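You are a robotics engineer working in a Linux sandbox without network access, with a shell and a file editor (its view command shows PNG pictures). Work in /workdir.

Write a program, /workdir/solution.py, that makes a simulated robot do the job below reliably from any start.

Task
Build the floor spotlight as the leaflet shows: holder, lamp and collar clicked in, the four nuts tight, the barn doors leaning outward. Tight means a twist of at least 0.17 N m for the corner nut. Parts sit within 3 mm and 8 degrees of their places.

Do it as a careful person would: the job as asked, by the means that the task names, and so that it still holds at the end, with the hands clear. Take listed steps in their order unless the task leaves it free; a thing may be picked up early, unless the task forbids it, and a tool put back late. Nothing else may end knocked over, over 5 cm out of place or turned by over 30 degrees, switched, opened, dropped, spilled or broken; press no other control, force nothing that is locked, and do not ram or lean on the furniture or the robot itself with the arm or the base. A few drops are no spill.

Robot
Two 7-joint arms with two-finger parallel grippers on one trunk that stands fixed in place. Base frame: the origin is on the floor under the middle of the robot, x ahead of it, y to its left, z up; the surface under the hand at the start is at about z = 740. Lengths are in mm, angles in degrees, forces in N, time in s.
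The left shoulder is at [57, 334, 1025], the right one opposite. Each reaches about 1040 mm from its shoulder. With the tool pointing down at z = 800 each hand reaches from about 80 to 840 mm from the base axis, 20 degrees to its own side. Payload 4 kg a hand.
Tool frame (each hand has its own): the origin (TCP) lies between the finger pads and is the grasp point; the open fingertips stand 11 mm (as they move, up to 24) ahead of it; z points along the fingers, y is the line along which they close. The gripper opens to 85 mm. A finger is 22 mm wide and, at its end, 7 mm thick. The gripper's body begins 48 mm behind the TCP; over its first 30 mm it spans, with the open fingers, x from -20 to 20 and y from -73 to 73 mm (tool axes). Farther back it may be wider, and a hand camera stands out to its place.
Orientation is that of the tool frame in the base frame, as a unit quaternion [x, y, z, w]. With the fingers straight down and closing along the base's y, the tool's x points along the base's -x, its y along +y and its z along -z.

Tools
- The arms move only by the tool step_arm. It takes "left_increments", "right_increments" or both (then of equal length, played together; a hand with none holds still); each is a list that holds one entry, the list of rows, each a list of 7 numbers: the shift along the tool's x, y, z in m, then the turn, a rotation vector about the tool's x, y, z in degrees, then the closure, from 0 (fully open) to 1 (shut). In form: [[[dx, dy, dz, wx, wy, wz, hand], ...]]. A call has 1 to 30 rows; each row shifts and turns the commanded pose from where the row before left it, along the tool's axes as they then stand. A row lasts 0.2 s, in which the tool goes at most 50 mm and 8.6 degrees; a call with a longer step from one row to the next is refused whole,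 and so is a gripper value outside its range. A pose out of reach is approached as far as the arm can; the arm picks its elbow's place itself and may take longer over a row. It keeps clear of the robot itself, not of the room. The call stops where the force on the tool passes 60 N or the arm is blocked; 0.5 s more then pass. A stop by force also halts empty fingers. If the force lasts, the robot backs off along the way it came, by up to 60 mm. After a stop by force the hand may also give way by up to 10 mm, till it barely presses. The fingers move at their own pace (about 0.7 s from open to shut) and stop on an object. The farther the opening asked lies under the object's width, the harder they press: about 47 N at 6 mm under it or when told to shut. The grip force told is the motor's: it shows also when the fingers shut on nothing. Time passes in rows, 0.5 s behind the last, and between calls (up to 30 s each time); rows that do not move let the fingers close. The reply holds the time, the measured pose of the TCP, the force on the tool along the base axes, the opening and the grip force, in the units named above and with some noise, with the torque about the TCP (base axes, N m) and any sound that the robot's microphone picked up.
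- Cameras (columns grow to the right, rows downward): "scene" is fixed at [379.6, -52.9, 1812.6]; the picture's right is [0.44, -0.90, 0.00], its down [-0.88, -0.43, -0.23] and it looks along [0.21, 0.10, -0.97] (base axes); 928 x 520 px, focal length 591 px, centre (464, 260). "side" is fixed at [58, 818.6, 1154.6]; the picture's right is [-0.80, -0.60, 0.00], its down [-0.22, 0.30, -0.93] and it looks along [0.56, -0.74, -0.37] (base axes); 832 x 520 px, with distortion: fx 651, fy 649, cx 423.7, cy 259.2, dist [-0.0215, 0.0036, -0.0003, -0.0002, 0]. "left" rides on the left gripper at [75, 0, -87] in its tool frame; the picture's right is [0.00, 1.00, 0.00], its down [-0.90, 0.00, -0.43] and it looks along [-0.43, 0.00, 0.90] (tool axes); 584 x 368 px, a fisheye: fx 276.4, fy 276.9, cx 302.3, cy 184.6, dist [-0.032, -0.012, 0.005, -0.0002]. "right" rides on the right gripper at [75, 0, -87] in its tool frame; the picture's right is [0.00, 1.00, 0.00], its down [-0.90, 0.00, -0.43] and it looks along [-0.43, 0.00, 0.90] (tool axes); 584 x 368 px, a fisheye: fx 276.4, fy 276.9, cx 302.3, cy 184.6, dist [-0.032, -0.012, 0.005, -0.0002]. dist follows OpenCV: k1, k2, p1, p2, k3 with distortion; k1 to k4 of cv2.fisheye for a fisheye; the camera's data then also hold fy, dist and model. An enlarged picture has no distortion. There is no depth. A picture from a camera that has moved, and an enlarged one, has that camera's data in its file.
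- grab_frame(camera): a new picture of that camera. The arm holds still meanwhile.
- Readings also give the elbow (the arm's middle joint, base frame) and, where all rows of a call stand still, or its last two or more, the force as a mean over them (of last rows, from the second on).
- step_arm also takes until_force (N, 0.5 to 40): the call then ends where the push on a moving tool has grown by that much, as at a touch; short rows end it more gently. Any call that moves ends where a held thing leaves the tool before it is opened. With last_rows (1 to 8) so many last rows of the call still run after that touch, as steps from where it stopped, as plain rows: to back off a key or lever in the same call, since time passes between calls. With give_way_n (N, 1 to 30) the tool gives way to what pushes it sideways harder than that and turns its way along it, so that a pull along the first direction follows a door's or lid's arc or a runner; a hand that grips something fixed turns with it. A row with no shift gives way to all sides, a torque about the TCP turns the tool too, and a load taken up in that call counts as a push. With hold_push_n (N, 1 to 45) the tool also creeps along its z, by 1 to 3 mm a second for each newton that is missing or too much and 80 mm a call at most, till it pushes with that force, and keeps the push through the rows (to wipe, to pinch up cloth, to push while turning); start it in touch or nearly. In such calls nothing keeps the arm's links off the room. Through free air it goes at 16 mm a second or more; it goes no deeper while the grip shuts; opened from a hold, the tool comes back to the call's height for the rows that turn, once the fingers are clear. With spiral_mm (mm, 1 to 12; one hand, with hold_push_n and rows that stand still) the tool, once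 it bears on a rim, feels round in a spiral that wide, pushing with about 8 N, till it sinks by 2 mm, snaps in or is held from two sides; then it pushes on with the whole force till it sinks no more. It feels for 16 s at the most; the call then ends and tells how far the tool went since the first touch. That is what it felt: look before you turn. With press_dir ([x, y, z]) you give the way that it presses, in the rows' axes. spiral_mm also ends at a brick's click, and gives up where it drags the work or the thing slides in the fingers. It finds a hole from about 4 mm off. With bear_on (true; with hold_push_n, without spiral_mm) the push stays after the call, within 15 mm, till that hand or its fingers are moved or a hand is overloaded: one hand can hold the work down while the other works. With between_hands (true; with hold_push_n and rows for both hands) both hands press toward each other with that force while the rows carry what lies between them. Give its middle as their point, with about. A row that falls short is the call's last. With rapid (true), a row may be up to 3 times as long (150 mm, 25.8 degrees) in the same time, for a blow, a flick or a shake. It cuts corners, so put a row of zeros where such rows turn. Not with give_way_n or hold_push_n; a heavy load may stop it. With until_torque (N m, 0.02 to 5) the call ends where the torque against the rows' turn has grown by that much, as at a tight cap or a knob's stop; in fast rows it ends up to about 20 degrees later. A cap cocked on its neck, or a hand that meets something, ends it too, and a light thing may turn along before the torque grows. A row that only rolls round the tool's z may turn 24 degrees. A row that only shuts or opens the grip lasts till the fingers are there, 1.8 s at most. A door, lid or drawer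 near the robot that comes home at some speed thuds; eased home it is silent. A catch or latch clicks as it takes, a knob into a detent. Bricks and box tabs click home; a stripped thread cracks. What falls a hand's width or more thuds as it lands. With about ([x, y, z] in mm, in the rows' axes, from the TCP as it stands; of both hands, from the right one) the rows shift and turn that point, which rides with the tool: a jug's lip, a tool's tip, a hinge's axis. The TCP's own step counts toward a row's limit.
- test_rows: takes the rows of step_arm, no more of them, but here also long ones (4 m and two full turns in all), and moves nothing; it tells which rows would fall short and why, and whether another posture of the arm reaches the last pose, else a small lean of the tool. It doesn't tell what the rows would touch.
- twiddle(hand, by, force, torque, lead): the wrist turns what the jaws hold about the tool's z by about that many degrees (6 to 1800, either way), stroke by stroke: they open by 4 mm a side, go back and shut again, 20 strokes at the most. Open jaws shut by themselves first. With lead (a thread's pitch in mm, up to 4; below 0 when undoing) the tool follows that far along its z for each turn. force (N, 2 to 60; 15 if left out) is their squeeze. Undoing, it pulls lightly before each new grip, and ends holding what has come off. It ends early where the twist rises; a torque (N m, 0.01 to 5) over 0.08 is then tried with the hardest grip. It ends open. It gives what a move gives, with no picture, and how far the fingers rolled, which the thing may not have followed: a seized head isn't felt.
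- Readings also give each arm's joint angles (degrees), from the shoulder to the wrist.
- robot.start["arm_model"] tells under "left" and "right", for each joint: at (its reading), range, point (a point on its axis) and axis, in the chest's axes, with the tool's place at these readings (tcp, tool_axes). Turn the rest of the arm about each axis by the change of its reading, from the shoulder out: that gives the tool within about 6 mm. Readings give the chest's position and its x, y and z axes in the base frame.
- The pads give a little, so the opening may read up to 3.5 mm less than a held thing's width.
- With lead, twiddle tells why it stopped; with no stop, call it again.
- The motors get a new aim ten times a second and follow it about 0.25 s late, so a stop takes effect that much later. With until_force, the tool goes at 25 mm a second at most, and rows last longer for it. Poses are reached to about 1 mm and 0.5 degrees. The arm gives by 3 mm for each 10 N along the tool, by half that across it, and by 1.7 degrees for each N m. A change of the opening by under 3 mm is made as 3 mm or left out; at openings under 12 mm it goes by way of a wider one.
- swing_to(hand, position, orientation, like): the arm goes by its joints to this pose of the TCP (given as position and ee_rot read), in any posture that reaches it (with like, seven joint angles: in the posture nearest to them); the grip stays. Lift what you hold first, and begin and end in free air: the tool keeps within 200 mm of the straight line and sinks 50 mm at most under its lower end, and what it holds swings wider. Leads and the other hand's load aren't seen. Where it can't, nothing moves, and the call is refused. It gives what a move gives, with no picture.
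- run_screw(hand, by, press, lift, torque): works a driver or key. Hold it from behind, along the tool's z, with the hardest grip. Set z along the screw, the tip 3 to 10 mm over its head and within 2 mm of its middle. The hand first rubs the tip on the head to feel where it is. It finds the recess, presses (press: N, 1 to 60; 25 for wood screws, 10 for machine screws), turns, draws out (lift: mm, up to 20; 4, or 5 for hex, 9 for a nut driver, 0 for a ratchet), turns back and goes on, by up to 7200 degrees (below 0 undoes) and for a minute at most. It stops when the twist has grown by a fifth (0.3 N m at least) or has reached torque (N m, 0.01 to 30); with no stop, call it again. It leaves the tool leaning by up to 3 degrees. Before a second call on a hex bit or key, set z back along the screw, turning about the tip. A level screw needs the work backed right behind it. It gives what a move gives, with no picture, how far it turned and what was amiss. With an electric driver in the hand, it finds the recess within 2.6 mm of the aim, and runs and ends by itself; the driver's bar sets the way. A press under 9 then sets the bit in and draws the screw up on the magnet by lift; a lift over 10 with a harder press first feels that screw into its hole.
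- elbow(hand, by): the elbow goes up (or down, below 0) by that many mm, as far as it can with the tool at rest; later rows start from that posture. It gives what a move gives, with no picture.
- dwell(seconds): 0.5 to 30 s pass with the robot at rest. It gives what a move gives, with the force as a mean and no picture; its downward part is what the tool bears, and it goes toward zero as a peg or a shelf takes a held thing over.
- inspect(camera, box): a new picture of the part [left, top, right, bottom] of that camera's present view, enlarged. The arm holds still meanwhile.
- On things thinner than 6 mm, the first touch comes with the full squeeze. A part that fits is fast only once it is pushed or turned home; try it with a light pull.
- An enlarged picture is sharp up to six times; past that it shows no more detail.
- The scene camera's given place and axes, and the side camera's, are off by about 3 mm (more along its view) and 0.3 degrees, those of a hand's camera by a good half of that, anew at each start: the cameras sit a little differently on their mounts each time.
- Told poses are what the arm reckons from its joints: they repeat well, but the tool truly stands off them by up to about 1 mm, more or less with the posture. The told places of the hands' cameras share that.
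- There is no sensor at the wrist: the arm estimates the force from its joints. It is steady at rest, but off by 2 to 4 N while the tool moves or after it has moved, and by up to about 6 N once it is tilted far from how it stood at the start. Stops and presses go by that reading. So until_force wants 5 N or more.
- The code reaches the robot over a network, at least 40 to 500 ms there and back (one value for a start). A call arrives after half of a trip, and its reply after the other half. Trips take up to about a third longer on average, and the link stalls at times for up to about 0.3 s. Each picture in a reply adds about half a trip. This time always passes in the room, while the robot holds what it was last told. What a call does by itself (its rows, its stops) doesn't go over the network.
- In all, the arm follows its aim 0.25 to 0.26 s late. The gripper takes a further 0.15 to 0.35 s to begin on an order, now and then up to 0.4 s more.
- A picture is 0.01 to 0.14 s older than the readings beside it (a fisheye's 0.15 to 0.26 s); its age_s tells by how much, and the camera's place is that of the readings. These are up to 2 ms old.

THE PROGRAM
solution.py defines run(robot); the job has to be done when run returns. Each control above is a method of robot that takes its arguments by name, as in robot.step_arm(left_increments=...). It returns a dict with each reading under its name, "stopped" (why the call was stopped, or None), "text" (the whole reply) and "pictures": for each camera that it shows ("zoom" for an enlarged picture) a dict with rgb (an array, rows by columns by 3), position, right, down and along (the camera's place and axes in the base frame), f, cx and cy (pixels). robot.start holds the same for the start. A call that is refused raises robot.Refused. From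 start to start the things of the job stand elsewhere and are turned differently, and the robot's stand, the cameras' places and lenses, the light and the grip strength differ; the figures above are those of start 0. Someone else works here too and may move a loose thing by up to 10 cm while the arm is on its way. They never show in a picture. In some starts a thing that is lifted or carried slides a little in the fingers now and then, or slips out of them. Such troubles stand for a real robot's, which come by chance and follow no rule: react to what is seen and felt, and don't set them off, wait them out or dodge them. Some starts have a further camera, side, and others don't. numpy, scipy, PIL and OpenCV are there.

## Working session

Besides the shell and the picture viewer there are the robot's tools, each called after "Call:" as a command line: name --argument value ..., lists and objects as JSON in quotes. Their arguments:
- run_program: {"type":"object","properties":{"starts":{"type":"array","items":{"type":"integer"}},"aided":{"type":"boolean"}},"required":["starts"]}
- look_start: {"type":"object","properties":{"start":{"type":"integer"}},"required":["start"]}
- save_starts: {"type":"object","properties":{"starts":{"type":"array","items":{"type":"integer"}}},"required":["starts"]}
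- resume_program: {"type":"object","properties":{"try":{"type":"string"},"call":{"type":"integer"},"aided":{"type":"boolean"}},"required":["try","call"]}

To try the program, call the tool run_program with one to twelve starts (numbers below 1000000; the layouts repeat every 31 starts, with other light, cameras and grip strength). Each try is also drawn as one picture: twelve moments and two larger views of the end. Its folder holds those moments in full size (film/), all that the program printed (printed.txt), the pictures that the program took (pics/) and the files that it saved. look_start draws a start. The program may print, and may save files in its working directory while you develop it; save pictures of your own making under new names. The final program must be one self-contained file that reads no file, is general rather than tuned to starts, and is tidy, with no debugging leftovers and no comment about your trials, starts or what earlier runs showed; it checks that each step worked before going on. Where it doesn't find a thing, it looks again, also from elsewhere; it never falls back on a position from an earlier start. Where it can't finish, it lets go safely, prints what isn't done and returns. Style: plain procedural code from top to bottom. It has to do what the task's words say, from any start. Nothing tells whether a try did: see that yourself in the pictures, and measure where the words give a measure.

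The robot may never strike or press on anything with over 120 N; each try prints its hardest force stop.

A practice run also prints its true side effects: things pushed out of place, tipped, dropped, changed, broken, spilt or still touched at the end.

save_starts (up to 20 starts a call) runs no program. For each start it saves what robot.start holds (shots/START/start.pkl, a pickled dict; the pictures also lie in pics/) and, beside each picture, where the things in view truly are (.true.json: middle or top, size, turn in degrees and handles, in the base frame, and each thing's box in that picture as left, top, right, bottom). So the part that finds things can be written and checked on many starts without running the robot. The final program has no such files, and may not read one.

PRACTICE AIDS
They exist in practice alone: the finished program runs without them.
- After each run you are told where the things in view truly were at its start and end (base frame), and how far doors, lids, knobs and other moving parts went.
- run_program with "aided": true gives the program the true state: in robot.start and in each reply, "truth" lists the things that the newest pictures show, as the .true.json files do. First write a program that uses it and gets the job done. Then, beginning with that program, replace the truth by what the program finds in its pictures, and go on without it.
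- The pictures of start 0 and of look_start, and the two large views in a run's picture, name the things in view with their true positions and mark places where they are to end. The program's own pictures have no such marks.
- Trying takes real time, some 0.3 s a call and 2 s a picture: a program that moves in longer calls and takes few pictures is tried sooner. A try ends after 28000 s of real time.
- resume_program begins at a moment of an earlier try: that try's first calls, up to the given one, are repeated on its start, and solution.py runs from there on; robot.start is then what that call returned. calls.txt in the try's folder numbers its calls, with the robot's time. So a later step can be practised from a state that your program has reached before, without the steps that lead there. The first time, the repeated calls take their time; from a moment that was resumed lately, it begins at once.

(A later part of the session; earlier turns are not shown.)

```bash
cd /workdir && cat dev/p9_seat.py
```

```text
# ---------------------------------------------------------------- seating a part

def rise_for(step):
    """How far above its seat a part is clear of all that is built."""
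    return max(step["entry"] + (20 if step["kind"] == "nut" else 14), 151 - step["seat"][2, 3])


def ways_to_seat(step, grips, without, hands=HANDS):
    poses = shift(z=step["proud"]) @ seat_of(step) @ likes(step["kind"])
    return ways_to_hold(step["kind"], poses, grips, without, rise_for(step) - step["proud"], hands)


def over_seat(step, height):
    """The pose of the hand that holds its part so high above the seat."""
    return shift(z=height) @ seat_of(step) @ step["like"] @ state["hold"]["grip"]["frame"]


def call_witness(drop):
    """Brings the free hand near the one that holds a part. Returns that hand with each pose from which it is to look."""
    hand = other_than(state["hold"]["hand"])
    poses = witness_poses(hand, state["hold"]["thing"], drop)
    if poses:
        set_grip(hand, 85)
        travel(hand, poses[0])
        refine_assembly(hand)
    return [(hand, pose) for pose in poses]


def bearings(step, thing, hand, witnesses):
    """Pictures of the part with its host, from the witnesses and from the hand. The first corrects the host's pose;
    the others are brought to agree with it on where the host is."""
    host, pictures = of_kind(step["host"])[0], []
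    mouth = carry(seat_of(step), Z * (step["entry"] + SHAPES[step["kind"]]["points"][:, 2].min()))
    for eye, pose in witnesses + [(hand, tool(hand))] * (not witnesses or in_view(hand, mouth)):
        if rows_between(tool(eye), pose) > 0.3:
            travel(eye, pose)
        picture = look(eye, (centre_of(thing) + mouth) / 2, max(65, radius_of(SHAPES[step["kind"]]) + 32))
        seen, score = locate(host, [picture], 3, (1.5, 1.5, 1.5 if pictures else 0.5, 0.1, 0.1, 0.2 if pictures else 1.5), swivel=0)
        if enough(score) and pictures:
            pictures.append({**picture, "pose": host["pose"] @ inv(seen) @ picture["pose"]})
        elif enough(score):
            move(host, seen)
        pictures = pictures or [picture]
    return pictures


def line_up(step):
    """Brings the part in the hand close over its seat and measures it against its host. Returns the witnesses."""
    hold = state["hold"]
    hand, thing, rise = hold["hand"], hold["thing"], rise_for(step)
    hover = over_seat(step, rise)
    aside = raised(hand, shift(*unit(hover[:3, 0] * (1, 1, 0)) * -65) @ hover, 0) if step["kind"] in ("mount", "collar") else None
    travel(hand, hover if aside is None else aside)
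    check_hold()
    if step["kind"] not in FLAT:
        refine_assembly(hand)
        line(hand, over_seat(step, rise))
        line(hand, over_seat(step, min(rise, step["entry"] + 20)), 5, until_force=10)
        carry_along()
    witnesses = call_witness(rise) if step["kind"] in FLAT or step.get("missed") else []
    pictures = bearings(step, thing, hand, witnesses)
    if len(pictures) > 1:
        pose, score = locate(thing, pictures, 9, (2, 2, 2, 2, 2, 4), slide_axes(hand), 20)
    else:
        pose, score = locate(thing, pictures, 2, (0.3, 0.5, 0.25, 0.4, 0.4, 1), slide_axes(hand), 0)
    if enough(score):
        hold["grip"] = {**hold["grip"], "frame": inv(pose) @ tool(hand)}
    if not gripped(hand, hold["grip"]) \
            or not ways_to_hold(step["kind"], [shift(z=step["proud"]) @ seat_of(step) @ step["like"]], [hold["grip"]], [thing], 0, [hand]):
        line(hand, shift(z=max(0, hover[2, 3] - tool(hand)[2, 3])) @ state["aim"][hand], 10)
        raise Trouble("the %s sits badly in the hand" % step["kind"])
    return witnesses


def feel_in(step):
    """Lowers the part in the hand till it bears on something, and tries a little to one side each time that this is the rim.
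    Returns how far it stays above its place."""
    hand, goal, depth = state["hold"]["hand"], over_seat(step, step["proud"]), step["entry"] - step["proud"]
    line(hand, shift(z=max(tool(hand)[2, 3] - goal[2, 3], depth + 8)) @ goal)
    line(hand, shift(z=depth + 6) @ goal, 3, until_force=8)
    rim = goal[2, 3] + depth - 1.6
    for count in range(0 if tool(hand)[2, 3] > rim + 10 else 3 if step["snug"] else 14):
        aim = shift(*carry(turn_z(137.5 * count), X * 0.45 * np.sqrt(count))) @ goal
        above, inside, below = (shift(z=height) @ aim for height in (depth + 3, depth - 7, -11))
        line(hand, above)
        follow(hand, straight(state["aim"][hand], inside, 1.3) + straight(inside, below, max(1.5, depth / 20)), until_force=6)
        if step["snug"] and state["clicks"] < step["clicks"]:
            rim = max(rim, tool(hand)[2, 3] - 1.8)
            press(hand, [state["aim"][hand]] * 8, 22, spiral_mm=2.5)
            relieve(hand)
        if tool(hand)[2, 3] < rim or state["clicks"] >= step["clicks"] > 0 or not gripped(hand, state["hold"]["grip"]):
            break
    for _ in range(3):
        height = tool(hand)[2, 3]
        if goal[2, 3] + 1.3 < height < rim and gripped(hand, state["hold"]["grip"]):
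            line(hand, shift(z=goal[2, 3] - height - 13) @ state["aim"][hand], max(1.5, depth / 25), until_force=9)
        if tool(hand)[2, 3] > height - 0.3:
            break
    carry_along()
    return tool(hand)[2, 3] - goal[2, 3]


def put_home(step, way):
    """Puts the part in the hand into its seat and lets go."""
    hold = state["hold"]
    hand, step["like"] = hold["hand"], inv(shift(z=step["proud"]) @ seat_of(step)) @ way["pose"]
    witnesses = line_up(step)
    short = feel_in(step)
    if gripped(hand, hold["grip"]) and short > max(2.4, (step["entry"] - step["proud"]) / 2):
        line(hand, shift(z=max(rise_for(step) - step["proud"] - short, 5)) @ state["aim"][hand], 8)
        step["missed"] = step.get("missed", 0) + 1
        if step["missed"] % 3 == 0:
            park(other_than(hand))
            put_aside()
        raise Trouble("the %s will not go in" % step["kind"])
    state["hold"] = None
    open_and_leave(hand, hold["grip"])
    check_seat(step, hold["thing"], hand, witnesses[-1:], -step["proud"] - 2.5 < short < 2)


def check_seat(step, thing, hand, witnesses, felt_home):
    """Looks whether the part lies in its seat. If so, it is from now on one with the chassis."""
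    pictures, let_go = bearings(step, thing, hand, witnesses), thing["pose"]
    seat, foot = seat_of(step) @ step["like"], Z * (SHAPES[step["kind"]]["points"][:, 2].min() + step["entry"] / 2)
    sagged = [shift(z=step["proud"]) @ seat @ shift(*foot) @ turn_x(-tilt) @ shift(*-foot) for tilt in {0, step["sag"] / 2, step["sag"]}]
    sights = []
    for thing["pose"] in sagged + [let_go]:
        sights.append(locate(thing, pictures, 0, (1, 1, 1.5, 1.5, 1.5, 1.5)))
    pose, score = max(sights, key=lambda sight: sight[1])
    off = carry(pose, foot) - carry(seat, foot)
    looks_home = norm(off[:2]) < 2.5 and -2.5 < off[2] < step["proud"] + 2.4 and angle_between(pose[:3, 2], seat[:3, 2]) < 3.5 + step["sag"]
    if not (looks_home and enough(score + (0.1 if felt_home else -0.15)) or state["clicks"] >= step["clicks"] > 0):
        step["missed"] = step.get("missed", 0) + 1
        pose, score = max((pose, score), locate(thing, pictures, 15, (3, 3, 3, 6, 6, 6), slide_axes(hand), 35), key=lambda sight: sight[1])
        if not enough(score - 0.1):
            lose(thing)
        thing.update(pose=pose, views=[], unsure=False)
        raise Trouble("the %s is not in its seat" % step["kind"])
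    thing.update(pose=pose if step["kind"] == "leaf" else seat, seat=step["seat"] @ step["like"])
    step["part"] = thing


def centre_on(hand, part, height):
    """Corrects the place of a seated part that stands so high above its seat."""
    refine_assembly(hand)
    seat = part["pose"]
    part["pose"] = shift(z=height) @ seat
    picture = look(hand, centre_of(part), radius_of(SHAPES[part["kind"]]) + 20)
    pose, score = locate(part, [picture], 2, (1, 1, 0.4, 0.2, 0.2, 1), swivel=0)
    part["pose"] = shift(*(pose - seat)[:2, 3]) @ seat if enough(score) else seat


def click_in(step):
    """Pushes the seated part straight down with the fingertips, ever harder, till it clicks."""
    part, (top, width) = step["part"], step["push"]
    grips = [{"frame": shift(z=top + step["proud"]) @ DOWN @ turn_y(lean) @ shift(z=-tip_of(width)), "width": width, "cost": abs(lean) / 3}
             for lean in (0, 3, -3, 6, -6, 10, -10)]
    ways = ways_to_hold(step["kind"], part["pose"] @ likes(step["kind"]), grips, [part], 20)
    if not ways:
        raise Trouble("the %s cannot be pushed" % step["kind"])
    way = min(ways, key=lambda way: way["cost"] + way["grip"]["cost"] + norm(centre_of(part) - state["shoulder"][way["hand"]]) / 25)
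    hand, frame = way["hand"], inv(part["pose"]) @ way["pose"] @ way["grip"]["frame"]
    park(other_than(hand))
    set_grip(hand, width)
    travel(hand, shift(z=20) @ part["pose"] @ frame)
    centre_on(hand, part, step["proud"])
    goal = part["pose"] @ frame
    for above in (12, 7, 4):
        line(hand, shift(z=above) @ goal)
    line(hand, shift(z=-8) @ goal, 3, until_force=6)
    lean = np.zeros(3)
    for force in np.repeat((12, 18, 24, 30, 35, 40, 45), 2):
        drift = (goal - tool(hand))[:3, 3] * (1, 1, 0)
        lean += drift
        if press(hand, between(state["aim"][hand], shift(*drift) @ state["aim"][hand], 6), force)["stopped"]:
            lean[:] = 0
            break
        if state["clicks"] >= step["clicks"]:
            break
    line(hand, shift(*(Z * 0.75 * reading(hand, "ft_force")[2] - lean)) @ state["aim"][hand], 6)
    relieve(hand)
    line(hand, shift(z=25) @ state["aim"][hand], 10)
    if state["clicks"] < step["clicks"]:
        step["pushed"] = step.get("pushed", 0) + 1
        if step["pushed"] % 3 == 0:
            del step["part"], part["seat"]
        raise Trouble("the %s has not clicked" % step["kind"])


def stroke_for(nut):
    """The hand that can best turn the nut clockwise by rolling its wrist, and its poses on the way, relative to the nut.
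    It leans only as far as its reach demands."""
    points, boxes, best = obstacles(centre_of(nut), [nut]), hand_boxes(22.4, 29), (np.inf,)
    for hand in HANDS:
        outward = centre_of(nut) - state["shoulder"][hand]
        for lean in range(16):
            pivot = shift(*carry(nut["pose"], Z * (10.2 + lean / 25))) @ turn_z(heading(outward)) @ turn_y(-lean)
            tools = np.array([pivot @ turn_z(-yaw) @ DOWN @ shift(z=3.8 - lean / 25 - tip_of(22.4)) for yaw in range(0, 360, 8)])
            strains = strain(hand, shift(z=8) @ tools)
            runs = ndimage.label([cost < 1.2 and room(pose, boxes, points) > 0.5 for pose, cost in zip(tools, strains)] * 2)[0]
            run = np.flatnonzero(runs == np.bincount(runs, minlength=2)[1:].argmax() + 1)[:37] % len(tools)
            cost = 30 / max(len(run), 1) + lean / 5 + strains.min() + norm(outward) / 1000
            if len(run) > 9 and cost < best[0]:
                best = cost, hand, inv(nut["pose"]) @ tools[run]
    if best[0] == np.inf:
        raise Trouble("the nut cannot be turned")
    return best[1:]


def holds_twist(hand, poses):
    """Rolls the hand through the poses with open fingers, then with the hardest grip. Tells whether the nut adds the twist asked for."""
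    idle = [follow(hand, [pose])[hand + "_torque"][2] for pose in poses[1:]]
    follow(hand, poses[::-2])
    set_grip(hand, 0)
    twists = sorted(follow(hand, [pose])[hand + "_torque"][2] for pose in poses[1:])
    return np.mean(twists[len(twists) // 2:]) - np.mean(idle) > TIGHT + 0.02


def tighten(step):
    """Screws the nut down, stroke by stroke, till it lies on the mount and is tight. The long strokes are made
    with a light grip, which slips before the chassis turns."""
    nut, tight = step["part"], False
    hand, frames = stroke_for(nut)
    park(other_than(hand))
    set_grip(hand, 29)
    travel(hand, nut["pose"] @ frames[0] @ shift(z=-30))
    height = max(0, step["proud"] - step.setdefault("turns", 0))
    centre_on(hand, nut, height)
    goal, most = shift(z=height) @ nut["pose"] @ frames[0], max(step["turns"] + 2, step["proud"] + 3)
    line(hand, goal @ shift(z=-16))
    line(hand, goal, 4, until_force=8)
    if rows_between(tool(hand), goal, 4) > 1:
        line(hand, goal @ shift(z=-25), 12)
        raise Trouble("the fingers do not get round the nut")
    while step["turns"] < most:
        poses = list(shift(z=max(0, step["proud"] - step["turns"] - 0.7)) @ nut["pose"] @ frames)
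        stroke = poses[::3]
        if step["turns"] > step["proud"]:
            tight, stroke = holds_twist(hand, poses[:9]), poses[9::3]
            if tight:
                break
        set_grip(hand, 19.5)
        if follow(hand, stroke)["stopped"] or not gripped(hand, {"width": 22.4}):
            break
        step["turns"] += (len(poses[::3]) - 1) * 24 / 360
        set_grip(hand, 29)
        follow(hand, poses[::3][::-1])
    open_and_leave(hand, {"width": 21}, 25)
    refine_assembly(hand)
    pose, score = locate(nut, [look(hand, centre_of(nut), 30)], 0, (0.5, 0.5, 3, 0.5, 0.5, 1))
    if not tight or not enough(score) or pose[2, 3] > nut["pose"][2, 3] + 3:
        raise Trouble("the nut is not tight")


# ---------------------------------------------------------------- the job

def plan_for(step):
    """The best part for the step, and the way to get it to its seat."""
    kind, hold, best = step["kind"], state["hold"], ({"cost": np.inf}, None)
    direct = ways_to_seat(step, [hold["grip"]], [hold["thing"]], [hold["hand"]]) if hold else []
    if direct:
        return {"cost": 0, "last": direct[0]}, hold["thing"]
    for thing in [hold["thing"]] if hold else loose(kind):
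        if hold:
            firsts = [{"hand": hold["hand"], "grip": hold["grip"], "cost": 0, "index": -1}]
        else:
            firsts = ways_to_hold(kind, thing["pose"] @ likes(kind), grips_of(kind), [thing], lift_for(thing))
        plan = route(thing, firsts, ways_to_seat(step, grips_of(kind), [thing]))
        plan["cost"] -= 3 * bool(thing.get("views"))
        if plan["cost"] < best[0]["cost"]:
            best = plan, thing
    return best


def fetch(step):
    """Does the next action that brings a part nearer to the step's seat."""
    if not state["hold"]:
        if "lost at" in state:
            return study(state.pop("lost at"), 150)
        if not loose(step["kind"]):
            return seek(step["kind"])
        for thing in loose(step["kind"]):
            if thing.get("unsure"):
                return make_sure(thing)
    plan, thing = plan_for(step)
    if thing is None:
        if state["hold"]:
            put_aside()
        for thing in loose(step["kind"]):
            thing["unsure"] = True
        vary_grips(step["kind"])
        raise Trouble("there is no way to take a %s to its seat" % step["kind"])
    if not state["hold"]:
        way, views = plan["first"], thing.setdefault("views", [])
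        hand, goal = way["hand"], way["pose"] @ way["grip"]["frame"]
        park(other_than(hand))
        if len(views) > 2 or any(hand == other and norm(turn_vector(inv(view) @ goal)) < 35 for other, view in views):
            pick_up(thing, way)
        else:
            set_grip(hand, 70)
            travel(hand, viewpoint(hand, goal))
            refine(hand, thing)
            views.append((hand, goal))
    elif "last" in plan:
        park(other_than(state["hold"]["hand"]))
        put_home(step, plan["last"])
    elif "down" in plan:
        set_down(plan["down"])
    else:
        pass_over(plan)


def recover():
    """Eases the hands after trouble, and notes a part that has slipped out of them."""
    call("dwell", seconds=2)
    for hand in HANDS:
        relieve(hand)
    hold = state["hold"]
    if hold and not gripped(hold["hand"], hold["grip"]):
        carry_along()
        hold["grip"] = {**hold["grip"], "width": set_grip(hold["hand"], 0)}
        if hold["grip"]["width"] > 0.9:
            put_aside()
        state["hold"] = None
        lose(hold["thing"])


def advance(step):
    """Does the next action that the step calls for."""
    if "part" not in step:
        fetch(step)
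    elif state["clicks"] < step["clicks"]:
        click_in(step)
    else:
        if step["kind"] == "nut":
            tighten(step)
        step["done"] = True


def begin(robot):
    pictures = robot.start["pictures"]
    state.update(robot=robot, readings=dict(robot.start), things=[], refuted=[], grips={}, hold=None, clicks=0, troubles=0,
                 correction=dict.fromkeys(HANDS, np.eye(4)), closure=dict.fromkeys(HANDS, 0.0))
    state["steps"] = [{**step, "clicks": sum(bool(other["push"]) for other in STEPS[:index + 1]) * bool(step["push"]), "done": False}
                      for index, step in enumerate(STEPS)]
    state["shoulder"] = {hand: np.array(robot.start["chest position"]) + (60, 330 * SIDE[hand], 0) for hand in HANDS}
    state["aim"] = {hand: tool(hand) for hand in HANDS}
    state["lenses"] = {"scene": pictures["scene"], **{hand: {**pictures[hand], "mount": inv(tool(hand)) @ camera_pose(pictures[hand])} for hand in HANDS}}
    state["meeting spots"] = [np.array([x, y, 980.0]) for x in (430, 520) for y in (-80, 80)]
    for hand in HANDS:
        calibrate(hand)
    find_chassis()


def build():
    """Takes the steps in their order, each till it is done or has gone wrong too often."""
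    for step in state["steps"]:
        state["troubles"], troubled = 0, False
        for _ in range(40):
            try:
                if troubled:
                    recover()
                troubled = False
                if not step["done"]:
                    advance(step)
            except (Trouble, state["robot"].Refused) as trouble:
                print("%s: %s" % (step["kind"], trouble))
                state["troubles"], troubled = state["troubles"] + 1, True
                if state["troubles"] > 8:
                    break
        if not step["done"]:
            return


def run(robot):
    try:
        begin(robot)
        build()
        if state["hold"]:
            put_aside()
        for hand in HANDS:
            park(hand)
    except (Trouble, robot.Refused) as trouble:
        print(trouble)
    left = [step["kind"] for step in state["steps"] if not step["done"]]
    print("Not done: " + ", ".join(left) if left else "The spotlight is built.")
```

```bash
cd /workdir && cat dev/p5_plan.py
```

```text
# ---------------------------------------------------------------- the hand and the room it needs

def tip_of(width):
    """How far the fingertips stand ahead of the TCP."""
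    return float(np.interp(width, (0, 12, 25, 40, 60, 85), (24.1, 24.4, 24.1, 22.8, 19.3, 11.3)))


def opening_for(width):
    return float(np.clip(width + 8, 13, 85))


def hand_boxes(narrow, wide):
    """Low and high corners of boxes that hold the +y half of the hand at any opening from narrow to wide."""
    tip, near, far = tip_of(narrow), narrow / 2, wide / 2
    return np.float32([((-11, near, tip - 37.5), (11, far + 7.5, tip)),
                       ((-8, near + 3, tip - 40), (8, far + 13.5, tip - 7)),
                       ((-15, near - 4, tip - 58), (15, far + 32, tip - 35)),
                       ((-22, -20, -105), (22, max(65, far + 33), tip - 49)),
                       ((-42, -20, -150), (42, 42, -76)),
                       ((30, -20, -120), (106, 20, -74)),
                       ((-61, -20, -110), (-37, 24, -64)),
                       ((-55, -20, -360), (55, 55, -128)),
                       ((0, -20, -205), (92, 42, -128))])


def hand_points(boxes, counts):
    """A lattice of points in each box of both halves of the hand."""
    points = np.vstack([np.stack(np.meshgrid(*np.linspace(low, high, counts).T), -1).reshape(-1, 3) for low, high in boxes])
    return np.vstack([points, points * (1, -1, 1)])


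def room(pose, boxes, points):
    """The gap (mm, 25 at most) between the points and the hand at the pose, or on its way there along its z."""
    local = (points - np.float32(pose[:3, 3])) @ np.float32(pose[:3, :3])
    x, y, z = local[(local[:, 2] < 50) & (local[:, 2] > -380) & (np.abs(local[:, 1]) < 100)].T
    low, high, y = boxes[:, 0, :, None], boxes[:, 1, :, None], np.abs(y)
    outside = np.maximum(np.maximum(low[:, 0] - x, x - high[:, 0]), np.maximum(low[:, 1] - y, y - high[:, 1]))
    return float(np.maximum(outside, z - high[:, 2]).min(initial=25))


def surface(kind):
    return np.vstack([SHAPES[kind]["points"], SHAPES[kind]["skin"]])


def obstacles(near, without=()):
    """Points on the known things: all of those near the point, and a share of those farther off."""
    points = np.vstack([np.empty((0, 3))] + [carry(thing["pose"], surface(thing["kind"])) for thing in state["things"]
                                             if not any(thing is other for other in without)])
    distance, share = norm(points - near), np.arange(len(points))
    return np.float32(points[(distance < 60) | (distance < 130) & (share % 3 == 0) | (points[:, 2] > TABLE + 35) & (share % 9 == 0)])


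def arm_room(hand, pose, points):
    """The gap between the points and the forearm."""
    swing, lift = np.radians(joints_for(hand, pose)[:2])
    elbow = state["shoulder"][hand] + UPPER_ARM * links("ZY", swing, lift)[:, 2]
    forearm = pose[:3, 3] - WRIST_TO_TCP * pose[:3, 2] - elbow
    part = np.clip((points - elbow) @ forearm / (forearm @ forearm), 0, 1)
    return norm(points - elbow - part[:, None] * forearm).min(initial=200) - 65


# ---------------------------------------------------------------- ways to grip each part

def both_ends(low, high, dips):
    return [((0, 0, high), Y, -Z, dips), ((0, 0, low), Y, Z, dips)]


PANEL_PINCHES = [((x, 0, 79), Y, -Z, (12, 18)) for x in (-24, 0, 24)] \
    + [((side * 42.3, 0, 45), Y, -side * X, (18,)) for side in (-1, 1)] + [((0, 0, 39.5), Z, Y, (0.9,))]

# A pinch: a point, the line along which the fingers close, the way in, and how far past the point the pads may dip.
PINCHES = {
    "holder": both_ends(0, 24, (9, 14, 20)) + [((0, 0, 12), Y, X, (6, 11))],
    "reflector": both_ends(21.5, 30, (8, 12, 17)) + [((0, 0, 26), Y, X, (10,))],
    "ring": both_ends(3.8, 20, (9, 13, 18)) + [((0, 0, 12), Y, X, (10,))],
    "lens": both_ends(7, 19, (7, 10.5, 16)) + [((0, 0, 13), Y, X, (10,))],
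    "nut": both_ends(4, 14, (7.4, 10, 13)) + [((0, 0, 9), Y, X, (6, 10))],
    "lamp": both_ends(0, 38, (12, 17)) + [((0, 0, z), Y, X, (3.5, 5.8)) for z in (-1, 30)]
    + [((0, y, 21.5), Z, X, (4.5,)) for y in (-6, -3, 0, 3, 6)],
    "louvred panel": PANEL_PINCHES,
    "plain panel": PANEL_PINCHES,
    "mount": [((0, 0, 13.7), Y, -Z, (5.1,))],
    "collar": both_ends(8, 24.6, (9, 15)) + [((side * 36, 0, 24.6), Y, -Z, (10,)) for side in (-1, 1)] + [((0, 0, 14), Y, X, (10,))],
    "filter": [((0, -25.5, 24), across, -Z, (10, 15)) for across in (X, Y)]
    + [((0, 4, 2), X, way * Z, (1.3, 5)) for way in (-1, 1)],
    "leaf": [((0, 0.8, -11), X, way * BLADE_NORMAL, (1.8, 2.8, 4.2, 5.6, 9)) for way in (-1, 1)]
    + [((0, 0.8, -15.7), across, Z, (12,)) for across in (X, Y)]
    + [(BLADE * 44.6 + X * x, BLADE_NORMAL, -BLADE, (14, 22)) for x in (-20, 0, 20)]
    + [(BLADE * 29 + X * side * 31, BLADE_NORMAL, -side * X, (14, 22)) for side in (-1, 1)]
    + [(BLADE * 43.5, X, inward, (3, 6, 12)) for inward in (-BLADE, BLADE_NORMAL, -BLADE_NORMAL)],
}


def grip_at(kind, tip):
    """The grip that results with the middle of the fingertips at that frame of the part, or None."""
    points = carry(inv(tip), surface(kind))
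    inside = np.minimum(11 - np.abs(points[:, 0]), np.minimum(-points[:, 2], points[:, 2] + 37.5))
    points, inside = points[inside > 0], inside[inside > 0]
    if not len(points):
        return None
    low, high = points[:, 1].min(), points[:, 1].max()
    centres, spreads = [], []
    for face in (low, high):
        weights = np.clip(inside / 2.5, 0, 1) * (np.abs(points[:, 1] - face) < 0.45)
        centres.append(np.average(points, 0, weights))
        spreads.append(np.sqrt((weights @ norm(points - centres[-1]) ** 2 / weights.sum() + 0.5) * weights.max()))
        if weights.max() < 0.36:
            return None
    width = high - low
    frame = tip @ shift(0, (low + high) / 2, -tip_of(width))
    if not 2 < width < 82.5 or norm((centres[0] - centres[1])[::2]) > 3 + 0.15 * width \
            or room(frame, hand_boxes(width + 1.2, opening_for(width)), surface(kind)) < 0.4:
        return None
    lever = norm(carry(tip, np.mean(centres, 0)) - SHAPES[kind]["skin"].mean(0))
    tipping = 6 * abs(frame[2, 1]) * (width > 35) if kind == "leaf" else 0
    return {"frame": frame, "width": width, "cost": (2 + lever / 10) / min(spreads) + tipping + (0.4 if width > 78 else 0)}


def pinch_tips(kind):
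    """Groups of like frames for the fingertips: at the part's pinches, and close above the table that a flat part lies on."""
    for point, across, inward, dips in PINCHES[kind]:
        pinch = shift(*point)
        pinch[:3, :3] = np.c_[np.cross(across, inward), across, inward]
        for lean in (0, 8, -8, 17, -17, 30, -30, 45, -45, 60, -60):
            for dip in dips:
                yield [pinch @ shift(aside, 0, dip - 11 * abs(np.sin(np.radians(lean)))) @ turn_y(lean) for aside in (0, 3, -3, 6, -6)]
    for lie in KINDS[kind]["lies"] if kind in ("leaf", "lamp") else ():
        for yaw in range(0, 180, 10):
            for lean in (0, 20, -20, 35, -35, 48, -48, 58, -58):
                floor = inv(resting(kind, lie)) @ turn_z(yaw) @ shift(z=TABLE + 0.5 + 11 * abs(np.sin(np.radians(lean))))
                yield [floor @ shift(aside) @ DOWN @ turn_y(lean) for aside in range(-54, 55, 2)]


def grips_of(kind):
    """All the grips on a part: the tool's frame in the part's frame, the width, and a cost for a weak hold."""
    if kind not in state["grips"]:
        groups = [[grip for grip in (grip_at(kind, tip) for tip in tips) if grip] for tips in pinch_tips(kind)]
        grips = [min(group, key=lambda grip: round(grip["cost"], 1)) for group in groups if group]
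        state["grips"][kind] = grips + [{**grip, "frame": grip["frame"] @ turn_z(180)} for grip in grips]
    return state["grips"][kind]


def vary_grips(kind):
    """Adds grips that lie a little off the known ones, for a part in a tight place."""
    grips = grips_of(kind)
    chance = np.random.default_rng(len(grips))
    tips = [grip["frame"] @ shift(*chance.normal((0, 0, tip_of(grip["width"])), (4, 0, 2))) @ turn(chance.normal(0, (4, 8, 6)))
            for grip in chance.choice(grips, 1500)]
    grips += [{**grip, "cost": grip["cost"] + 2} for grip in (grip_at(kind, tip) for tip in tips) if grip]


def likes(kind):
    """The turns that leave a part looking the same."""
    return np.array([turn_z(yaw) for yaw in range(0, 360, 15)] if KINDS[kind]["round"] else symmetries(kind))


def boxes_for(grip):
    return hand_boxes(grip["width"], opening_for(grip["width"]))


def over_table(tools, grip):
    """How far the hand stays above the table at each of the poses."""
    boxes, up = boxes_for(grip), tools[..., 2, None, :3] * (1, 0, 1) - np.abs(tools[..., 2, None, :3]) * Y
    return np.minimum(boxes[:, 0] * up, boxes[:, 1] * up).sum(-1).min(-1) + tools[..., 2, 3] - TABLE


def efforts(hand, tools, grip, rise):
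    """What it costs the arm to grip at each of the poses and to lift by rise; infinite where it cannot."""
    leans, costs = np.degrees(np.arccos(np.clip(-tools[..., 2, 2], -1, 1))), np.full(tools.shape[:-2], np.inf)
    reach = norm(tools[..., :3, 3] - WRIST_TO_TCP * tools[..., :3, 2] - state["shoulder"][hand])
    fits = (leans < 95) & (reach < UPPER_ARM + FOREARM) & (over_table(tools, grip) > -0.3)
    if fits.any():
        poses = np.array([tools[fits], tools[fits] @ shift(z=-30), shift(z=rise) @ tools[fits]])
        costs[fits] = strain(hand, poses).max(0) + (leans[fits] / 50) ** 2
    return costs


def ways_to_hold(kind, poses, grips, without, rise, hands=HANDS):
    """For each hand and grip that can hold the part at one of the poses and lift it by rise, the best way, cheapest first."""
    poses, ways = np.array(poses), []
    points = obstacles(carry(poses[0], middle_of(SHAPES[kind])), without)
    tall = points[points[:, 2] > TABLE + 60]
    for index, grip in enumerate(grips):
        tools, gaps = poses @ grip["frame"], {}
        for hand in hands:
            costs, best = efforts(hand, tools, grip, rise), {"cost": np.inf}
            for at in np.argsort(costs):
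                if costs[at] >= best["cost"] - 0.2:
                    break
                if at not in gaps:
                    gaps[at] = room(tools[at], boxes_for(grip), points)
                    if gaps[at] > 0.8 and tools[at, 2, 2] > -0.998:
                        gaps[at] = min(gaps[at], room(shift(z=18) @ tools[at], boxes_for(grip), points))
                if gaps[at] > 0.8 and costs[at] + 3 / gaps[at] < best["cost"] and arm_room(hand, tools[at], tall) > 0:
                    best = {"cost": costs[at] + 3 / gaps[at], "hand": hand, "grip": grip, "index": index, "pose": poses[at], "gap": gaps[at]}
            ways += [best] if best["cost"] < np.inf else []
    return sorted(ways, key=price)


def price(way):
    return way["cost"] + way["grip"]["cost"]


# ---------------------------------------------------------------- getting a part from one grip into another

def other_than(hand):
    return HANDS[hand == "left"]


def hands_apart(first, second):
    """The gap between two hands with these grips on one part."""
    boxes = boxes_for(first), boxes_for(second)
    points = np.float32(np.vstack([hand_points(boxes[0][:3], 5), hand_points(boxes[0][3:], 4)]))
    relative = inv(first["frame"]) @ second["frame"]
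    return min(room(relative, boxes[1][:2], points), room(relative, boxes[1][2:], points) - 8)


MEETING_TURNS = np.array([placed(turn(vector), (0, 0, 0)) for vector in Rotation.random(1500, 1).as_rotvec(degrees=True)])


def meeting(kind, giver, given, taken):
    """The cost and the pose of a part in the air at which both hands can have it in their grips."""
    taker, best = other_than(giver), (np.inf, None)
    for spot in state["meeting spots"]:
        poses = shift(*spot) @ MEETING_TURNS @ shift(*-middle_of(SHAPES[kind]))
        tools = {giver: poses @ given["frame"], taker: poses @ taken["frame"]}
        costs = sum(np.maximum(strain(hand, tools[hand]), strain(hand, tools[hand] @ shift(z=-80)))
                    + np.where(tools[hand][:, 2, 2] < 0.1, 0.5 * (1 + SIDE[hand] * tools[hand][:, 1, 2]), np.inf) for hand in HANDS)
        costs[tools["right"][:, 1, 2] - tools["left"][:, 1, 2] < 0.8] = np.inf
        points = obstacles(spot)
        for at in np.argsort(costs)[:6]:
            if costs[at] < best[0] and all(room(tools[hand][at] @ shift(z=z), hand_boxes(0, 85), points) > 20 for hand in HANDS for z in (0, -80)):
                best = costs[at], poses[at]
    return best


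def varied(ways, most):
    """The cheapest ways that differ from each other."""
    kept = []
    for way in ways:
        if len(kept) < most and all(way["hand"] != other["hand"] or rows_between(way["grip"]["frame"], other["grip"]["frame"], 4) > 2.4 for other in kept):
            kept.append(way)
    return kept


def handover(thing, firsts, seconds):
    """The cheapest passing of a part from one of the first ways to hold it to one of the second."""
    kind = thing["kind"]
    pairs = [(price(first) + price(second), first, second, like)
             for first in firsts for second in seconds if first["hand"] != second["hand"] for like in likes(kind)[::2 if KINDS[kind]["round"] else 1]]
    best, tries = {"cost": np.inf}, 0
    for cost, first, second, like in sorted(pairs, key=lambda pair: pair[0]):
        taken = {**second["grip"], "frame": like @ second["grip"]["frame"]}
        if cost + 1 >= best["cost"] or tries > 60:
            break
        if angle_between(first["grip"]["frame"][:3, 2], taken["frame"][:3, 2]) > 55 and (gap := hands_apart(first["grip"], taken)) > 3:
            tries += 1
            strained, pose = meeting(kind, first["hand"], first["grip"], taken)
            if cost + strained + 6 / gap < best["cost"]:
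                best = {"cost": cost + strained + 6 / gap, "first": first, "taken": taken, "meeting": pose}
    return best


# A place to set a part down on is planned this far above the table; the rest of the way is felt.
SHY = 3.0


def free_spots(kind, without):
    """Places on the table with room for the part and a hand, the roomiest first."""
    points = np.vstack([carry(thing["pose"], surface(thing["kind"])[::12]) for thing in state["things"]
                        if not any(thing is other for other in without)])[:, :2]
    spots = [(x, y) for x in range(300, 800, 20) for y in range(-400, 700, 20)]
    spaces = [min(norm(points - spot).min(), cv2.pointPolygonTest(state["table"], spot, True)) - radius_of(SHAPES[kind]) for spot in spots]
    return [(spot, space) for spot, space in sorted(zip(spots, spaces), key=lambda item: -item[1]) if space > 12]


def relay(thing, firsts, seconds):
    """The cheapest way to set the part down where one of the second ways to hold it can take it up again."""
    kind, options, best = thing["kind"], [], {"cost": np.inf}
    lies = np.array([[resting(kind, turn_z(yaw) @ lie) @ like for like in likes(kind)]
                     for lie in KINDS[kind]["lies"] for yaw in np.arange(0, KINDS[kind]["yaws"] or 1, 30)])
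    spots = free_spots(kind, [thing])[:240:3]
    if not spots or not seconds or "panel" in kind:
        return best
    poses = np.array([shift(*spot) @ lies for spot, _ in spots])
    after = np.min([efforts(way["hand"], poses @ way["grip"]["frame"], way["grip"], 40) + price(way) for way in seconds], 0)
    after = after.min(2, keepdims=True) + np.array([15 / min(space, 70) for _, space in spots])[:, None, None]
    poses = shift(z=SHY) @ poses
    for first in firsts[:6]:
        costs = efforts(first["hand"], poses @ first["grip"]["frame"], first["grip"], 40) + after
        options += [(costs[at].min() + price(first), first, poses[at][costs[at] < costs[at].min() + 0.7])
                    for at in np.argsort(costs.min((1, 2)))[:8] if costs[at].min() < np.inf]
    for cost, first, places in sorted(options, key=lambda option: option[0]):
        if cost + 0.5 >= best["cost"]:
            break
        for way in ways_to_hold(kind, places, [first["grip"]], [thing], 40, [first["hand"]]):
            gap = next((again["gap"] for second in seconds for again in
                        ways_to_hold(kind, shift(z=-SHY) @ way["pose"] @ likes(kind), [second["grip"]], [thing], 40, [second["hand"]])), 0)
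            if gap and cost + 3 / way["gap"] + 3 / gap < best["cost"]:
                best = {"cost": cost + 3 / way["gap"] + 3 / gap, "first": first, "down": way}
    return best


def route(thing, firsts, lasts):
    """How to get the part from one of the first ways to hold it into one of the last: straight, by way of the table,
    from hand to hand, or by two such changes."""
    kind, ends = thing["kind"], {(way["hand"], way["index"]): way for way in lasts}
    routes = [{"cost": price(way) + price(ends[key]), "first": way, "last": ends[key]}
              for way in firsts if (key := (way["hand"], way["index"])) in ends] + [{"cost": np.inf}]
    firsts, seconds = varied(firsts, 24), varied(lasts, 24)
    for extra, planner in ((3, relay), (5, handover), (8, relay), (10, handover)):
        if firsts and lasts and min(option["cost"] for option in routes) > extra + 3:
            seconds = go_betweens(thing, seconds) if extra == 8 else seconds
            option = planner(thing, firsts, seconds)
            routes.append({**option, "cost": option["cost"] + extra + 2 * thing.get(planner.__name__, 0)})
    return min(routes, key=lambda option: option["cost"])


def go_betweens(thing, lasts):
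    """Ways to hold the part from which the other hand can take it in one of the last ways."""
    ways = [{"hand": hand, "grip": grip, "cost": 0} for grip in sorted(grips_of(thing["kind"]), key=lambda grip: grip["cost"])
            for hand in {other_than(way["hand"]) for way in lasts}]
    onward = [(way, handover(thing, [way], lasts[:6])["cost"]) for way in varied(ways, 60)]
    return sorted([{**way, "cost": cost - way["grip"]["cost"]} for way, cost in onward if cost < np.inf], key=price)
```

```bash
cd /workdir && cat dev/p3_parts.py dev/p6_see.py
```

```text
# ---------------------------------------------------------------- the things on the table

FLOOR, POST_TOP, STUD = 33.6, 114.0, 47.5
LEAN = 24.2
BLADE, BLADE_NORMAL = turn_x(-LEAN)[:3, 2], turn_x(-LEAN)[:3, 1]
TIGHT = 0.17


def ring_at(radius, height, sides=24):
    """A thin band that stands for the mouth of a hole."""
    return lathe([(radius, height - 0.01), (radius, height + 0.01)], sides)


def chassis_faces():
    post = prism([(38, 38), (43, 38), (43, 43), (47.1, 43), (47.1, 38), (52, 38), (52, 52), (38, 52), (38, 47.1),
                  (43.02, 47.1), (43.02, 43.02), (38, 43.02)], FLOOR, POST_TOP)
    yoke = box(52.1, 55.9, -13, 13, FLOOR, 66) + box(57, 60.7, -15, 15, 8, 69.7) \
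        + moved(shift(z=53.6) @ turn_y(90), lathe([(14.4, 65), (14.4, 77.8)], 16))
    return box(-85, 85, -70, 70, 0, 8) + box(-52, 52, -52, 52, 30, FLOOR) + round_about(post) + STUDS \
        + round_about(yoke, 2) + lathe([(5.1, FLOOR), (5.1, 40.6)], 16)


def rack_faces(half_width, height):
    cheeks = [box(-half_width, half_width, y, y + 6, 6, height) for slot in SLOTS for y in (slot - 8.1, slot + 2.1)]
    return box(-half_width - 0.05, half_width + 0.05, -89, 89, 0, 6) + sum(cheeks, [])


def oblong(x, y0, y1, z):
    return np.array([(-x, y0, z), (x, y0, z), (x, y1, z), (-x, y1, z)], float)


def collar_faces():
    slot_floor = oblong(15.7, 32.62, 38.1, 10)
    pocket = loft([slot_floor, oblong(18.5, 32.6, 41, 8), oblong(18.5, 32.6, 41, 24.6),
                   oblong(15.7, 32.62, 38.1, 24.6), slot_floor], ends=False)
    return lathe([(29.8, 0), (32.6, 0), (32.6, 24.6), (29.8, 24.6), (29.8, 0)], 4) + round_about(pocket)


def leaf_faces():
    """The origin lies in the bend; the tab points down and the blade leans toward +y."""
    blade = prism([(-17.6, 0), (17.6, 0), (27, 9.2), (34, 44.6), (-34, 44.6), (-27, 9.2)], -1.3, 1.3)
    tab = loft([oblong(14, -0.25, 1.85, -15.7), oblong(15, -1.25, 2.85, -14), oblong(15, -1.25, 2.85, 0.5)])
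    return moved(turn_x(90 - LEAN), blade) + tab


SLOTS = (-63, -21, 21, 63)
STUDS = round_about(moved(shift(STUD, STUD), lathe([(2.95, POST_TOP), (2.95, 130.5), (1.85, 132)], 12)))
PANEL = box(-42.3, 42.3, -1.5, 1.5, 0, 79)
FACES = {
    "leaflet": moved(turn_y(28.2), box(0, 4, -208, 208, 0, 316) + box(-0.5, 0, -190, -106, 11, 83)),
    "chassis": chassis_faces(),
    "studs": STUDS,
    "stocked rack": rack_faces(35, 30) + sum((moved(shift(0, slot, 6), PANEL) for slot in SLOTS), []),
    "panel rack": rack_faces(35, 30),
    "leaf rack": rack_faces(25, 20.5),
    "mount": box(-56, 56, -56, 56, 0, 7.8) + box(-28.8, 28.8, -28.8, 28.8, 7.8, 13.7) + ring_at(24.1, 13.7, 32)
    + round_about(moved(shift(STUD, STUD), ring_at(3.9, 7.8, 12))),
    "collar": collar_faces(),
    "filter": box(-28.8, 28.8, -28.8, 28.8, 0, 4) + box(-10, 10, -27.5, -23.5, 4, 24) + ring_at(22.6, 4, 32),
    "ring": lathe([(22, 0), (24, 0), (25, 1), (25, 3.8), (28, 3.8), (28, 20), (22, 20), (22, 0)]),
    "reflector": lathe([(12.7, 0), (17, 0), (28, 21.5), (28, 30), (25.4, 30), (25.4, 22.5), (12.7, 2), (12.7, 0)]),
    "lens": lathe([(22, 0), (23, 1), (23, 7), (27, 7), (27, 19), (22.4, 19), (22.4, 17)]),
    "block": box(-17, 17, -17, 17, 0, 14) + ring_at(7.4, 14, 16),
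    "rest": round_about(box(26, 34, -49, 49, 0, 8), 2) + box(-26, 26, -5, 5, 0, 5),
    "holder": lathe([(5.5, 8), (5.5, 0), (12, 0), (12, 24), (7.1, 24), (7.1, 13)], 24),
    "nut": lathe([(3.2, 0), (6.5, 0), (6.5, 4), (11.2, 4), (11.2, 14), (3.2, 14), (3.2, 0)], 24),
    "lamp": lathe([(5.5, 0), (6.5, 1), (6.5, 16), (7.5, 16), (7.5, 38), (1.8, 43)], 24),
    "louvred panel": PANEL,
    "plain panel": PANEL,
    "leaf": leaf_faces(),
}

# Ranges of brightness, of red over blue and of red over green, as logarithms measured against the table.
GLARE = [((0.18, 2), (-0.1, 1), (-0.05, 0.15))]
DARK = [((-3, -0.35), (-0.15, 0.06), (-0.08, 0.06))]
WOOD = [((-1.5, 0.3), (0.3, 1.4), (0.1, 0.4))]
BRASS = [((-1.4, 0.5), (0.25, 3), (0.0, 0.4))] + GLARE
ORANGE = [((-1.5, 0.4), (0.5, 4), (0.38, 1.2))]
YELLOW = [((-0.5, 0.6), (0.25, 2), (-0.05, 0.14))]
TEAL = [((-2.5, 0.3), (-2, -0.25), (-2, -0.2))]
GLASS = [((-0.1, 0.6), (-0.2, -0.06), (-0.1, 0))] + GLARE
CREAM = [((-0.3, 0.6), (0.1, 0.35), (0, 0.1))] + GLARE
STEEL = [((-0.8, -0.25), (-0.1, 0.02), (-0.05, 0.03))] + GLARE
BARE = [((-0.15, 0.15), (-0.04, 0.04), (-0.04, 0.04))]


def kind_of(colour, fold, count=1, lies=(np.eye(4),), yaws=None, lift=0.0, least=0.4, loose=True):
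    """fold: how many like sides the thing has about its z, 0 for a round thing; lies: how it is apt to lie."""
    return {"colour": colour, "fold": fold or 1, "round": not fold, "count": count, "lies": lies, "lift": lift,
            "yaws": yaws or (360 / fold if fold else 0), "least": least, "loose": loose}


KINDS = {
    "leaflet": kind_of(ORANGE, 1, lies=(turn_z(-75),), yaws=150, least=0.2, loose=False),
    "chassis": kind_of(DARK, 2, least=0.27),
    "studs": kind_of(STEEL, 4, 0, loose=False),
    "leaf rack": kind_of(WOOD, 2, least=0.2, loose=False),
    "stocked rack": kind_of(WOOD, 2, least=0.2, loose=False),
    "panel rack": kind_of(WOOD, 2, least=0.2, loose=False),
    "collar": kind_of(DARK, 4, least=0.5),
    "mount": kind_of(DARK, 4, lift=6),
    "filter": kind_of(ORANGE, 1),
    "lens": kind_of(GLASS, 0),
    "ring": kind_of(DARK, 0, least=0.58),
    "reflector": kind_of(STEEL, 0),
    "leaf": kind_of(DARK, 1, 4, (turn_x(90 + LEAN), turn_x(-73)), least=0.7),
    "block": kind_of(WOOD, 4, least=0.5, loose=False),
    "rest": kind_of(WOOD, 2, loose=False),
    "lamp": kind_of(YELLOW, 0, lies=(turn_x(90),), yaws=360, least=0.38),
    "holder": kind_of(CREAM, 0),
    "nut": kind_of(BRASS, 0, 4),
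    "louvred panel": kind_of(DARK, 2, 2, (turn_x(90),), 180, least=0.6),
    "plain panel": kind_of(TEAL, 2, 2, (turn_x(90),), 180),
}


# The flat parts, with the way that their faces look.
FLAT = {"louvred panel": Y, "plain panel": Y, "leaf": BLADE_NORMAL}


def painted(kind, shape):
    """Adds the points that bear the thing's telling colour, and the one among them by which it is sought."""
    x, y, z = shape["skin"].T
    paint = shape["skin"][{"chassis": z < 8.1, "lamp": z > 18, "stocked rack": (z < 30) & (np.abs(x) < 36),
                           "filter": np.hypot(x, y) > 24}.get(kind, z < np.inf)][:110]
    if kind == "leaflet":
        paint = carry(turn_y(28.2), [(-1, side + 8 * np.cos(angle), 46 + 8 * np.sin(angle)) for side in (-148, 158) for angle in range(9)])
    bare = paint if kind in ("leaf", "lamp") else paint[~hidden(Z * 2000, paint, shape)]
    return {**shape, "paint": paint, "anchor": bare[norm(bare - ((78, 62, 8) if kind == "chassis" else bare.mean(0))).argmin()]}


SHAPES = {kind: painted(kind, shape_of(faces)) for kind, faces in FACES.items()}


def step_of(kind, host, seat, entry, yaws=(0,), proud=0.0, push=None, sag=0.0, snug=False):
    """host: the part that guides this one; entry: how far above its seat it first meets the host; proud: how far above
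    it the part stays till it is pushed or screwed home; push: the height and the opening of the fingers that click it in;
    sag: how far the part may tilt in its seat; snug: whether its hole has to be felt for in a spiral."""
    return [{"kind": kind, "host": host, "seat": turn_z(yaw) @ seat, "entry": entry, "proud": proud, "push": push, "sag": sag, "snug": snug}
            for yaw in yaws]


# The steps of the leaflet, each with its part's seat on the chassis.
STEPS = step_of("holder", "chassis", shift(z=FLOOR + 0.4), 7, proud=3.2, push=(24, 0), sag=4, snug=True) \
    + step_of("reflector", "chassis", shift(z=FLOOR), 24) \
    + step_of("lamp", "holder", shift(z=FLOOR + 13.5), 10.5, proud=2.4, push=(43, 0), sag=4) \
    + step_of("ring", "reflector", shift(z=FLOOR + 24.5), 5.5) \
    + step_of("louvred panel", "chassis", shift(0, 45.05, FLOOR), 80.5, (0, 180)) \
    + step_of("plain panel", "chassis", shift(0, 45.05, FLOOR), 80.5, (90, 270)) \
    + step_of("mount", "studs", shift(z=POST_TOP), 18) \
    + step_of("nut", "studs", shift(STUD, STUD, POST_TOP + 7.8), 10.2, (0, 90, 180, 270), proud=6.3) \
    + step_of("lens", "mount", shift(z=POST_TOP + 6.7), 7) \
    + step_of("collar", "mount", shift(z=POST_TOP + 7.8), 6, proud=1, push=(24.6, 56)) \
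    + step_of("filter", "collar", shift(z=POST_TOP + 25.7), 7) \
    + step_of("leaf", "collar", shift(0, 34.55, POST_TOP + 33.5), 14.6, (0, 90, 180, 270), sag=7)


# ---------------------------------------------------------------- looking from nearby

def look(hand, point, half):
    """An enlarged picture, from the hand's camera, of what lies within half (mm) of the point."""
    lens = state["lenses"][hand]
    ray = carry(inv(tool(hand) @ lens["mount"]), point)
    reach = min(lens["f"] * half / norm(ray), 150)
    middle = np.array([lens["cx"], lens["cy"]]) + lens["f"] * np.radians(angle_between(ray, Z)) * unit(ray[:2])
    middle = np.clip(middle, reach + 1, np.subtract(lens["rgb"].shape[1::-1], reach + 1))
    call("dwell", seconds=0.5)
    reply = call("inspect", camera=hand, box=np.r_[middle - reach, middle + reach].tolist())
    return as_picture(reply["pictures"]["zoom"], state["correction"][hand])


def in_view(hand, point):
    return angle_between(carry(inv(tool(hand) @ state["lenses"][hand]["mount"]), point), Z) < 25


def pads_at(width):
    tip = tip_of(width)
    side = [(11, tip - 37.5), (11, tip - 4.65), (9.65, tip - 1.35), (6.35, tip)]
    outline = side + [(-x, z) for x, z in side[::-1]]
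    pad = prism(outline, width / 2, width / 2 + 1.55) + prism(outline, width / 2 + 1.55, width / 2 + 6.62)
    return shape_of(round_about(moved(turn_x(90), pad), 2), 1)


def calibrate(hand):
    """Learns from the finger pads how the hand's camera sits on its mount. Returns how well they showed."""
    scores = []
    for width, play in ((85, 3), (45, 0.5)):
        width = set_grip(hand, width)
        picture = look(hand, tool(hand)[:3, 3], 25 + 0.4 * width)
        pads, score = max((fit(pads_at(width), tool(hand) @ shift(x, y), [picture], (play, play, play, 0.1, 0.1, 0.1),
                               widths=(play / 2, 0.7, 0.4, 0.25), prior=tool(hand))
                           for x, y in ((0, 0), (play, 0), (-play, 0), (0, play), (0, -play))), key=lambda item: item[1])
        state["correction"][hand] = state["correction"][hand] @ inv(picture["pose"]) @ tool(hand) @ inv(pads) @ picture["pose"]
        scores.append(score)
    return min(scores)


def hand_solid(hand):
    width = float(reading(hand, "grip_width"))
    faces = [face for corners in hand_boxes(width, width)[:4] for face in box(*corners.T.ravel())]
    return shape_of(round_about(faces, 2), 50), tool(hand)


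def blockers_of(thing):
    """What may hide the thing: the hands and the things about it."""
    hands = [hand_solid(hand) for hand in HANDS if norm(tool(hand)[:3, 3] - centre_of(thing)) < 300]
    return hands + solids(centre_of(thing), radius_of(SHAPES[thing["kind"]]) + 40, [thing])


def likely_poses(shape, pose, picture, blockers, axes, reach, swivel):
    """The poses that best suit the picture's edges, the shape being shifted along the first two axes and turned about the third."""
    chosen = visible_edges(shape, pose, picture, blockers, 260)
    if len(chosen) < 10:
        return []
    pivot, step = carry(pose, middle_of(shape)), max(1.2, reach / 14)
    scale = min(1.0, 2 * norm(pivot - picture["pose"][:3, 3]) / picture["f"] / step)
    image = cv2.resize(picture["image"], None, fx=scale, fy=scale, interpolation=cv2.INTER_AREA)
    stack = stacked(edge_layers(image), image[:0, :, 0], 3).reshape(8, *image.shape[:2])
    steps = np.arange(-int(reach / step), int(reach / step) + 1) * step
    shifts, found = np.array([(a, b) for a in steps for b in steps]) @ axes[:, :2].T, []
    for angle in np.linspace(-swivel, swivel, 2 * int(np.radians(swivel) * radius_of(shape) / step + 0.7) + 1) if swivel else (0,):
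        turned = nudged(pose, pivot, np.r_[0, 0, 0, axes[:, 2] * angle])
        points = carry(turned, shape["points"][chosen])
        along = project(picture, points + shape["tangents"][chosen] @ turned[:3, :3].T) - project(picture, points)
        layers = np.round(np.arctan2(along[:, 0], -along[:, 1]) * 8 / np.pi).astype(int) % 8
        pixels = np.clip((project(picture, points + shifts[:, None]) + 0.5) * scale, 0, np.subtract(image.shape[1::-1], 1)).astype(int)
        scores = stack[layers, pixels[..., 1], pixels[..., 0]].mean(1)
        found += [(scores[index], shift(*shifts[index]) @ turned) for index in np.argsort(-scores)[:12]]
    kept = []
    for _, candidate in sorted(found, key=lambda item: -item[0]):
        if len(kept) < 3 and all(rows_between(candidate, other, 2.5 * step) > 1 for other in kept):
            kept.append(candidate)
    return kept


def facing(thing, eye):
    """How squarely the eye sees the face of a flat part: 0 from its edge, 1 from the front. 1 for other parts."""
    return abs(unit(centre_of(thing) - eye) @ thing["pose"][:3, :3] @ FLAT[thing["kind"]]) if thing["kind"] in FLAT else 1.0


def locate(thing, pictures, reach, play, axes=np.eye(3), swivel=6):
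    """The pose at which the pictures show a thing that is thought to be within reach (mm), and the share of its edges found.
    A flat part seen from its edge is not shifted in its plane."""
    shape, blockers, pose = SHAPES[thing["kind"]], blockers_of(thing), thing["pose"]
    picture = max(pictures, key=lambda picture: facing(thing, picture["pose"][:3, 3]))
    if facing(thing, picture["pose"][:3, 3]) < 0.22:
        normal = FLAT[thing["kind"]]
        return fit(shape, pose, pictures, (0.02, 0.02, 2, 0.5, 0.5, 0.02), blockers, axes=pose[:3, :3] @ np.c_[X, np.cross(normal, X), normal])
    swivel = 0 if KINDS[thing["kind"]]["round"] and abs(pose[:3, 2] @ axes[:, 2]) > 0.95 else swivel
    starts = [pose] + (likely_poses(shape, pose, picture, blockers, axes, reach, swivel) if reach else [])
    widths = (max(1, reach / 14), 0.6, 0.3)
    fits = [fit(shape, start, pictures, play, blockers, (1.8,) * (len(pictures) > 1) + widths, axes, pose if reach < 10 else None) for start in starts]
    return max(fits, key=lambda item: item[1] - 0.04 * norm(item[0][:3, 3] - pose[:3, 3]) / max(reach, 1))


def move(thing, pose):
    """Sets a thing to the pose. What is built on the chassis goes along with it."""
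    change = pose @ inv(thing["pose"])
    for other in state["things"]:
        if other is thing or "seat" in other and thing is state["chassis"]:
            other["pose"] = change @ other["pose"]


def lettering(picture, pose):
    """Above 0 if the picture shows letters on the front of a chassis at that pose, below 0 if it shows none."""
    rows = carry(pose, [[(x, -y, 8.2) for x in range(-24, 25)] for y in (59.5, 61, 62.5)])
    pixels, seen = project(picture, rows), np.ones(rows.shape[:2], bool)
    for shape, other in solids(pose[:3, 3], 100):
        seen &= ~hidden(carry(inv(other), picture["pose"][:3, 3]), carry(inv(other), rows.reshape(-1, 3)), shape).reshape(seen.shape)
    seen &= (np.abs(pixels / picture["image"].shape[1::-1] - 0.5) < 0.5).all(2)
    steps = np.abs(np.diff(np.log(sample(picture["image"], pixels).mean(2) + 10)))[seen[:, 1:] & seen[:, :-1]]
    return np.median(steps) - 0.03 if len(steps) > 60 else 0.0


def scene_tiles():
    size = np.array(state["lenses"]["scene"]["rgb"].shape[1::-1])
    boxes = [np.r_[corner, corner + 0.34 * size] for corner in size * [(x, y) for y in (0, 0.33, 0.66) for x in (0, 0.33, 0.66)]]
    return [as_picture(call("inspect", camera="scene", box=np.minimum(part, np.r_[size, size]).tolist())["pictures"]["zoom"])
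            for part in boxes]
```

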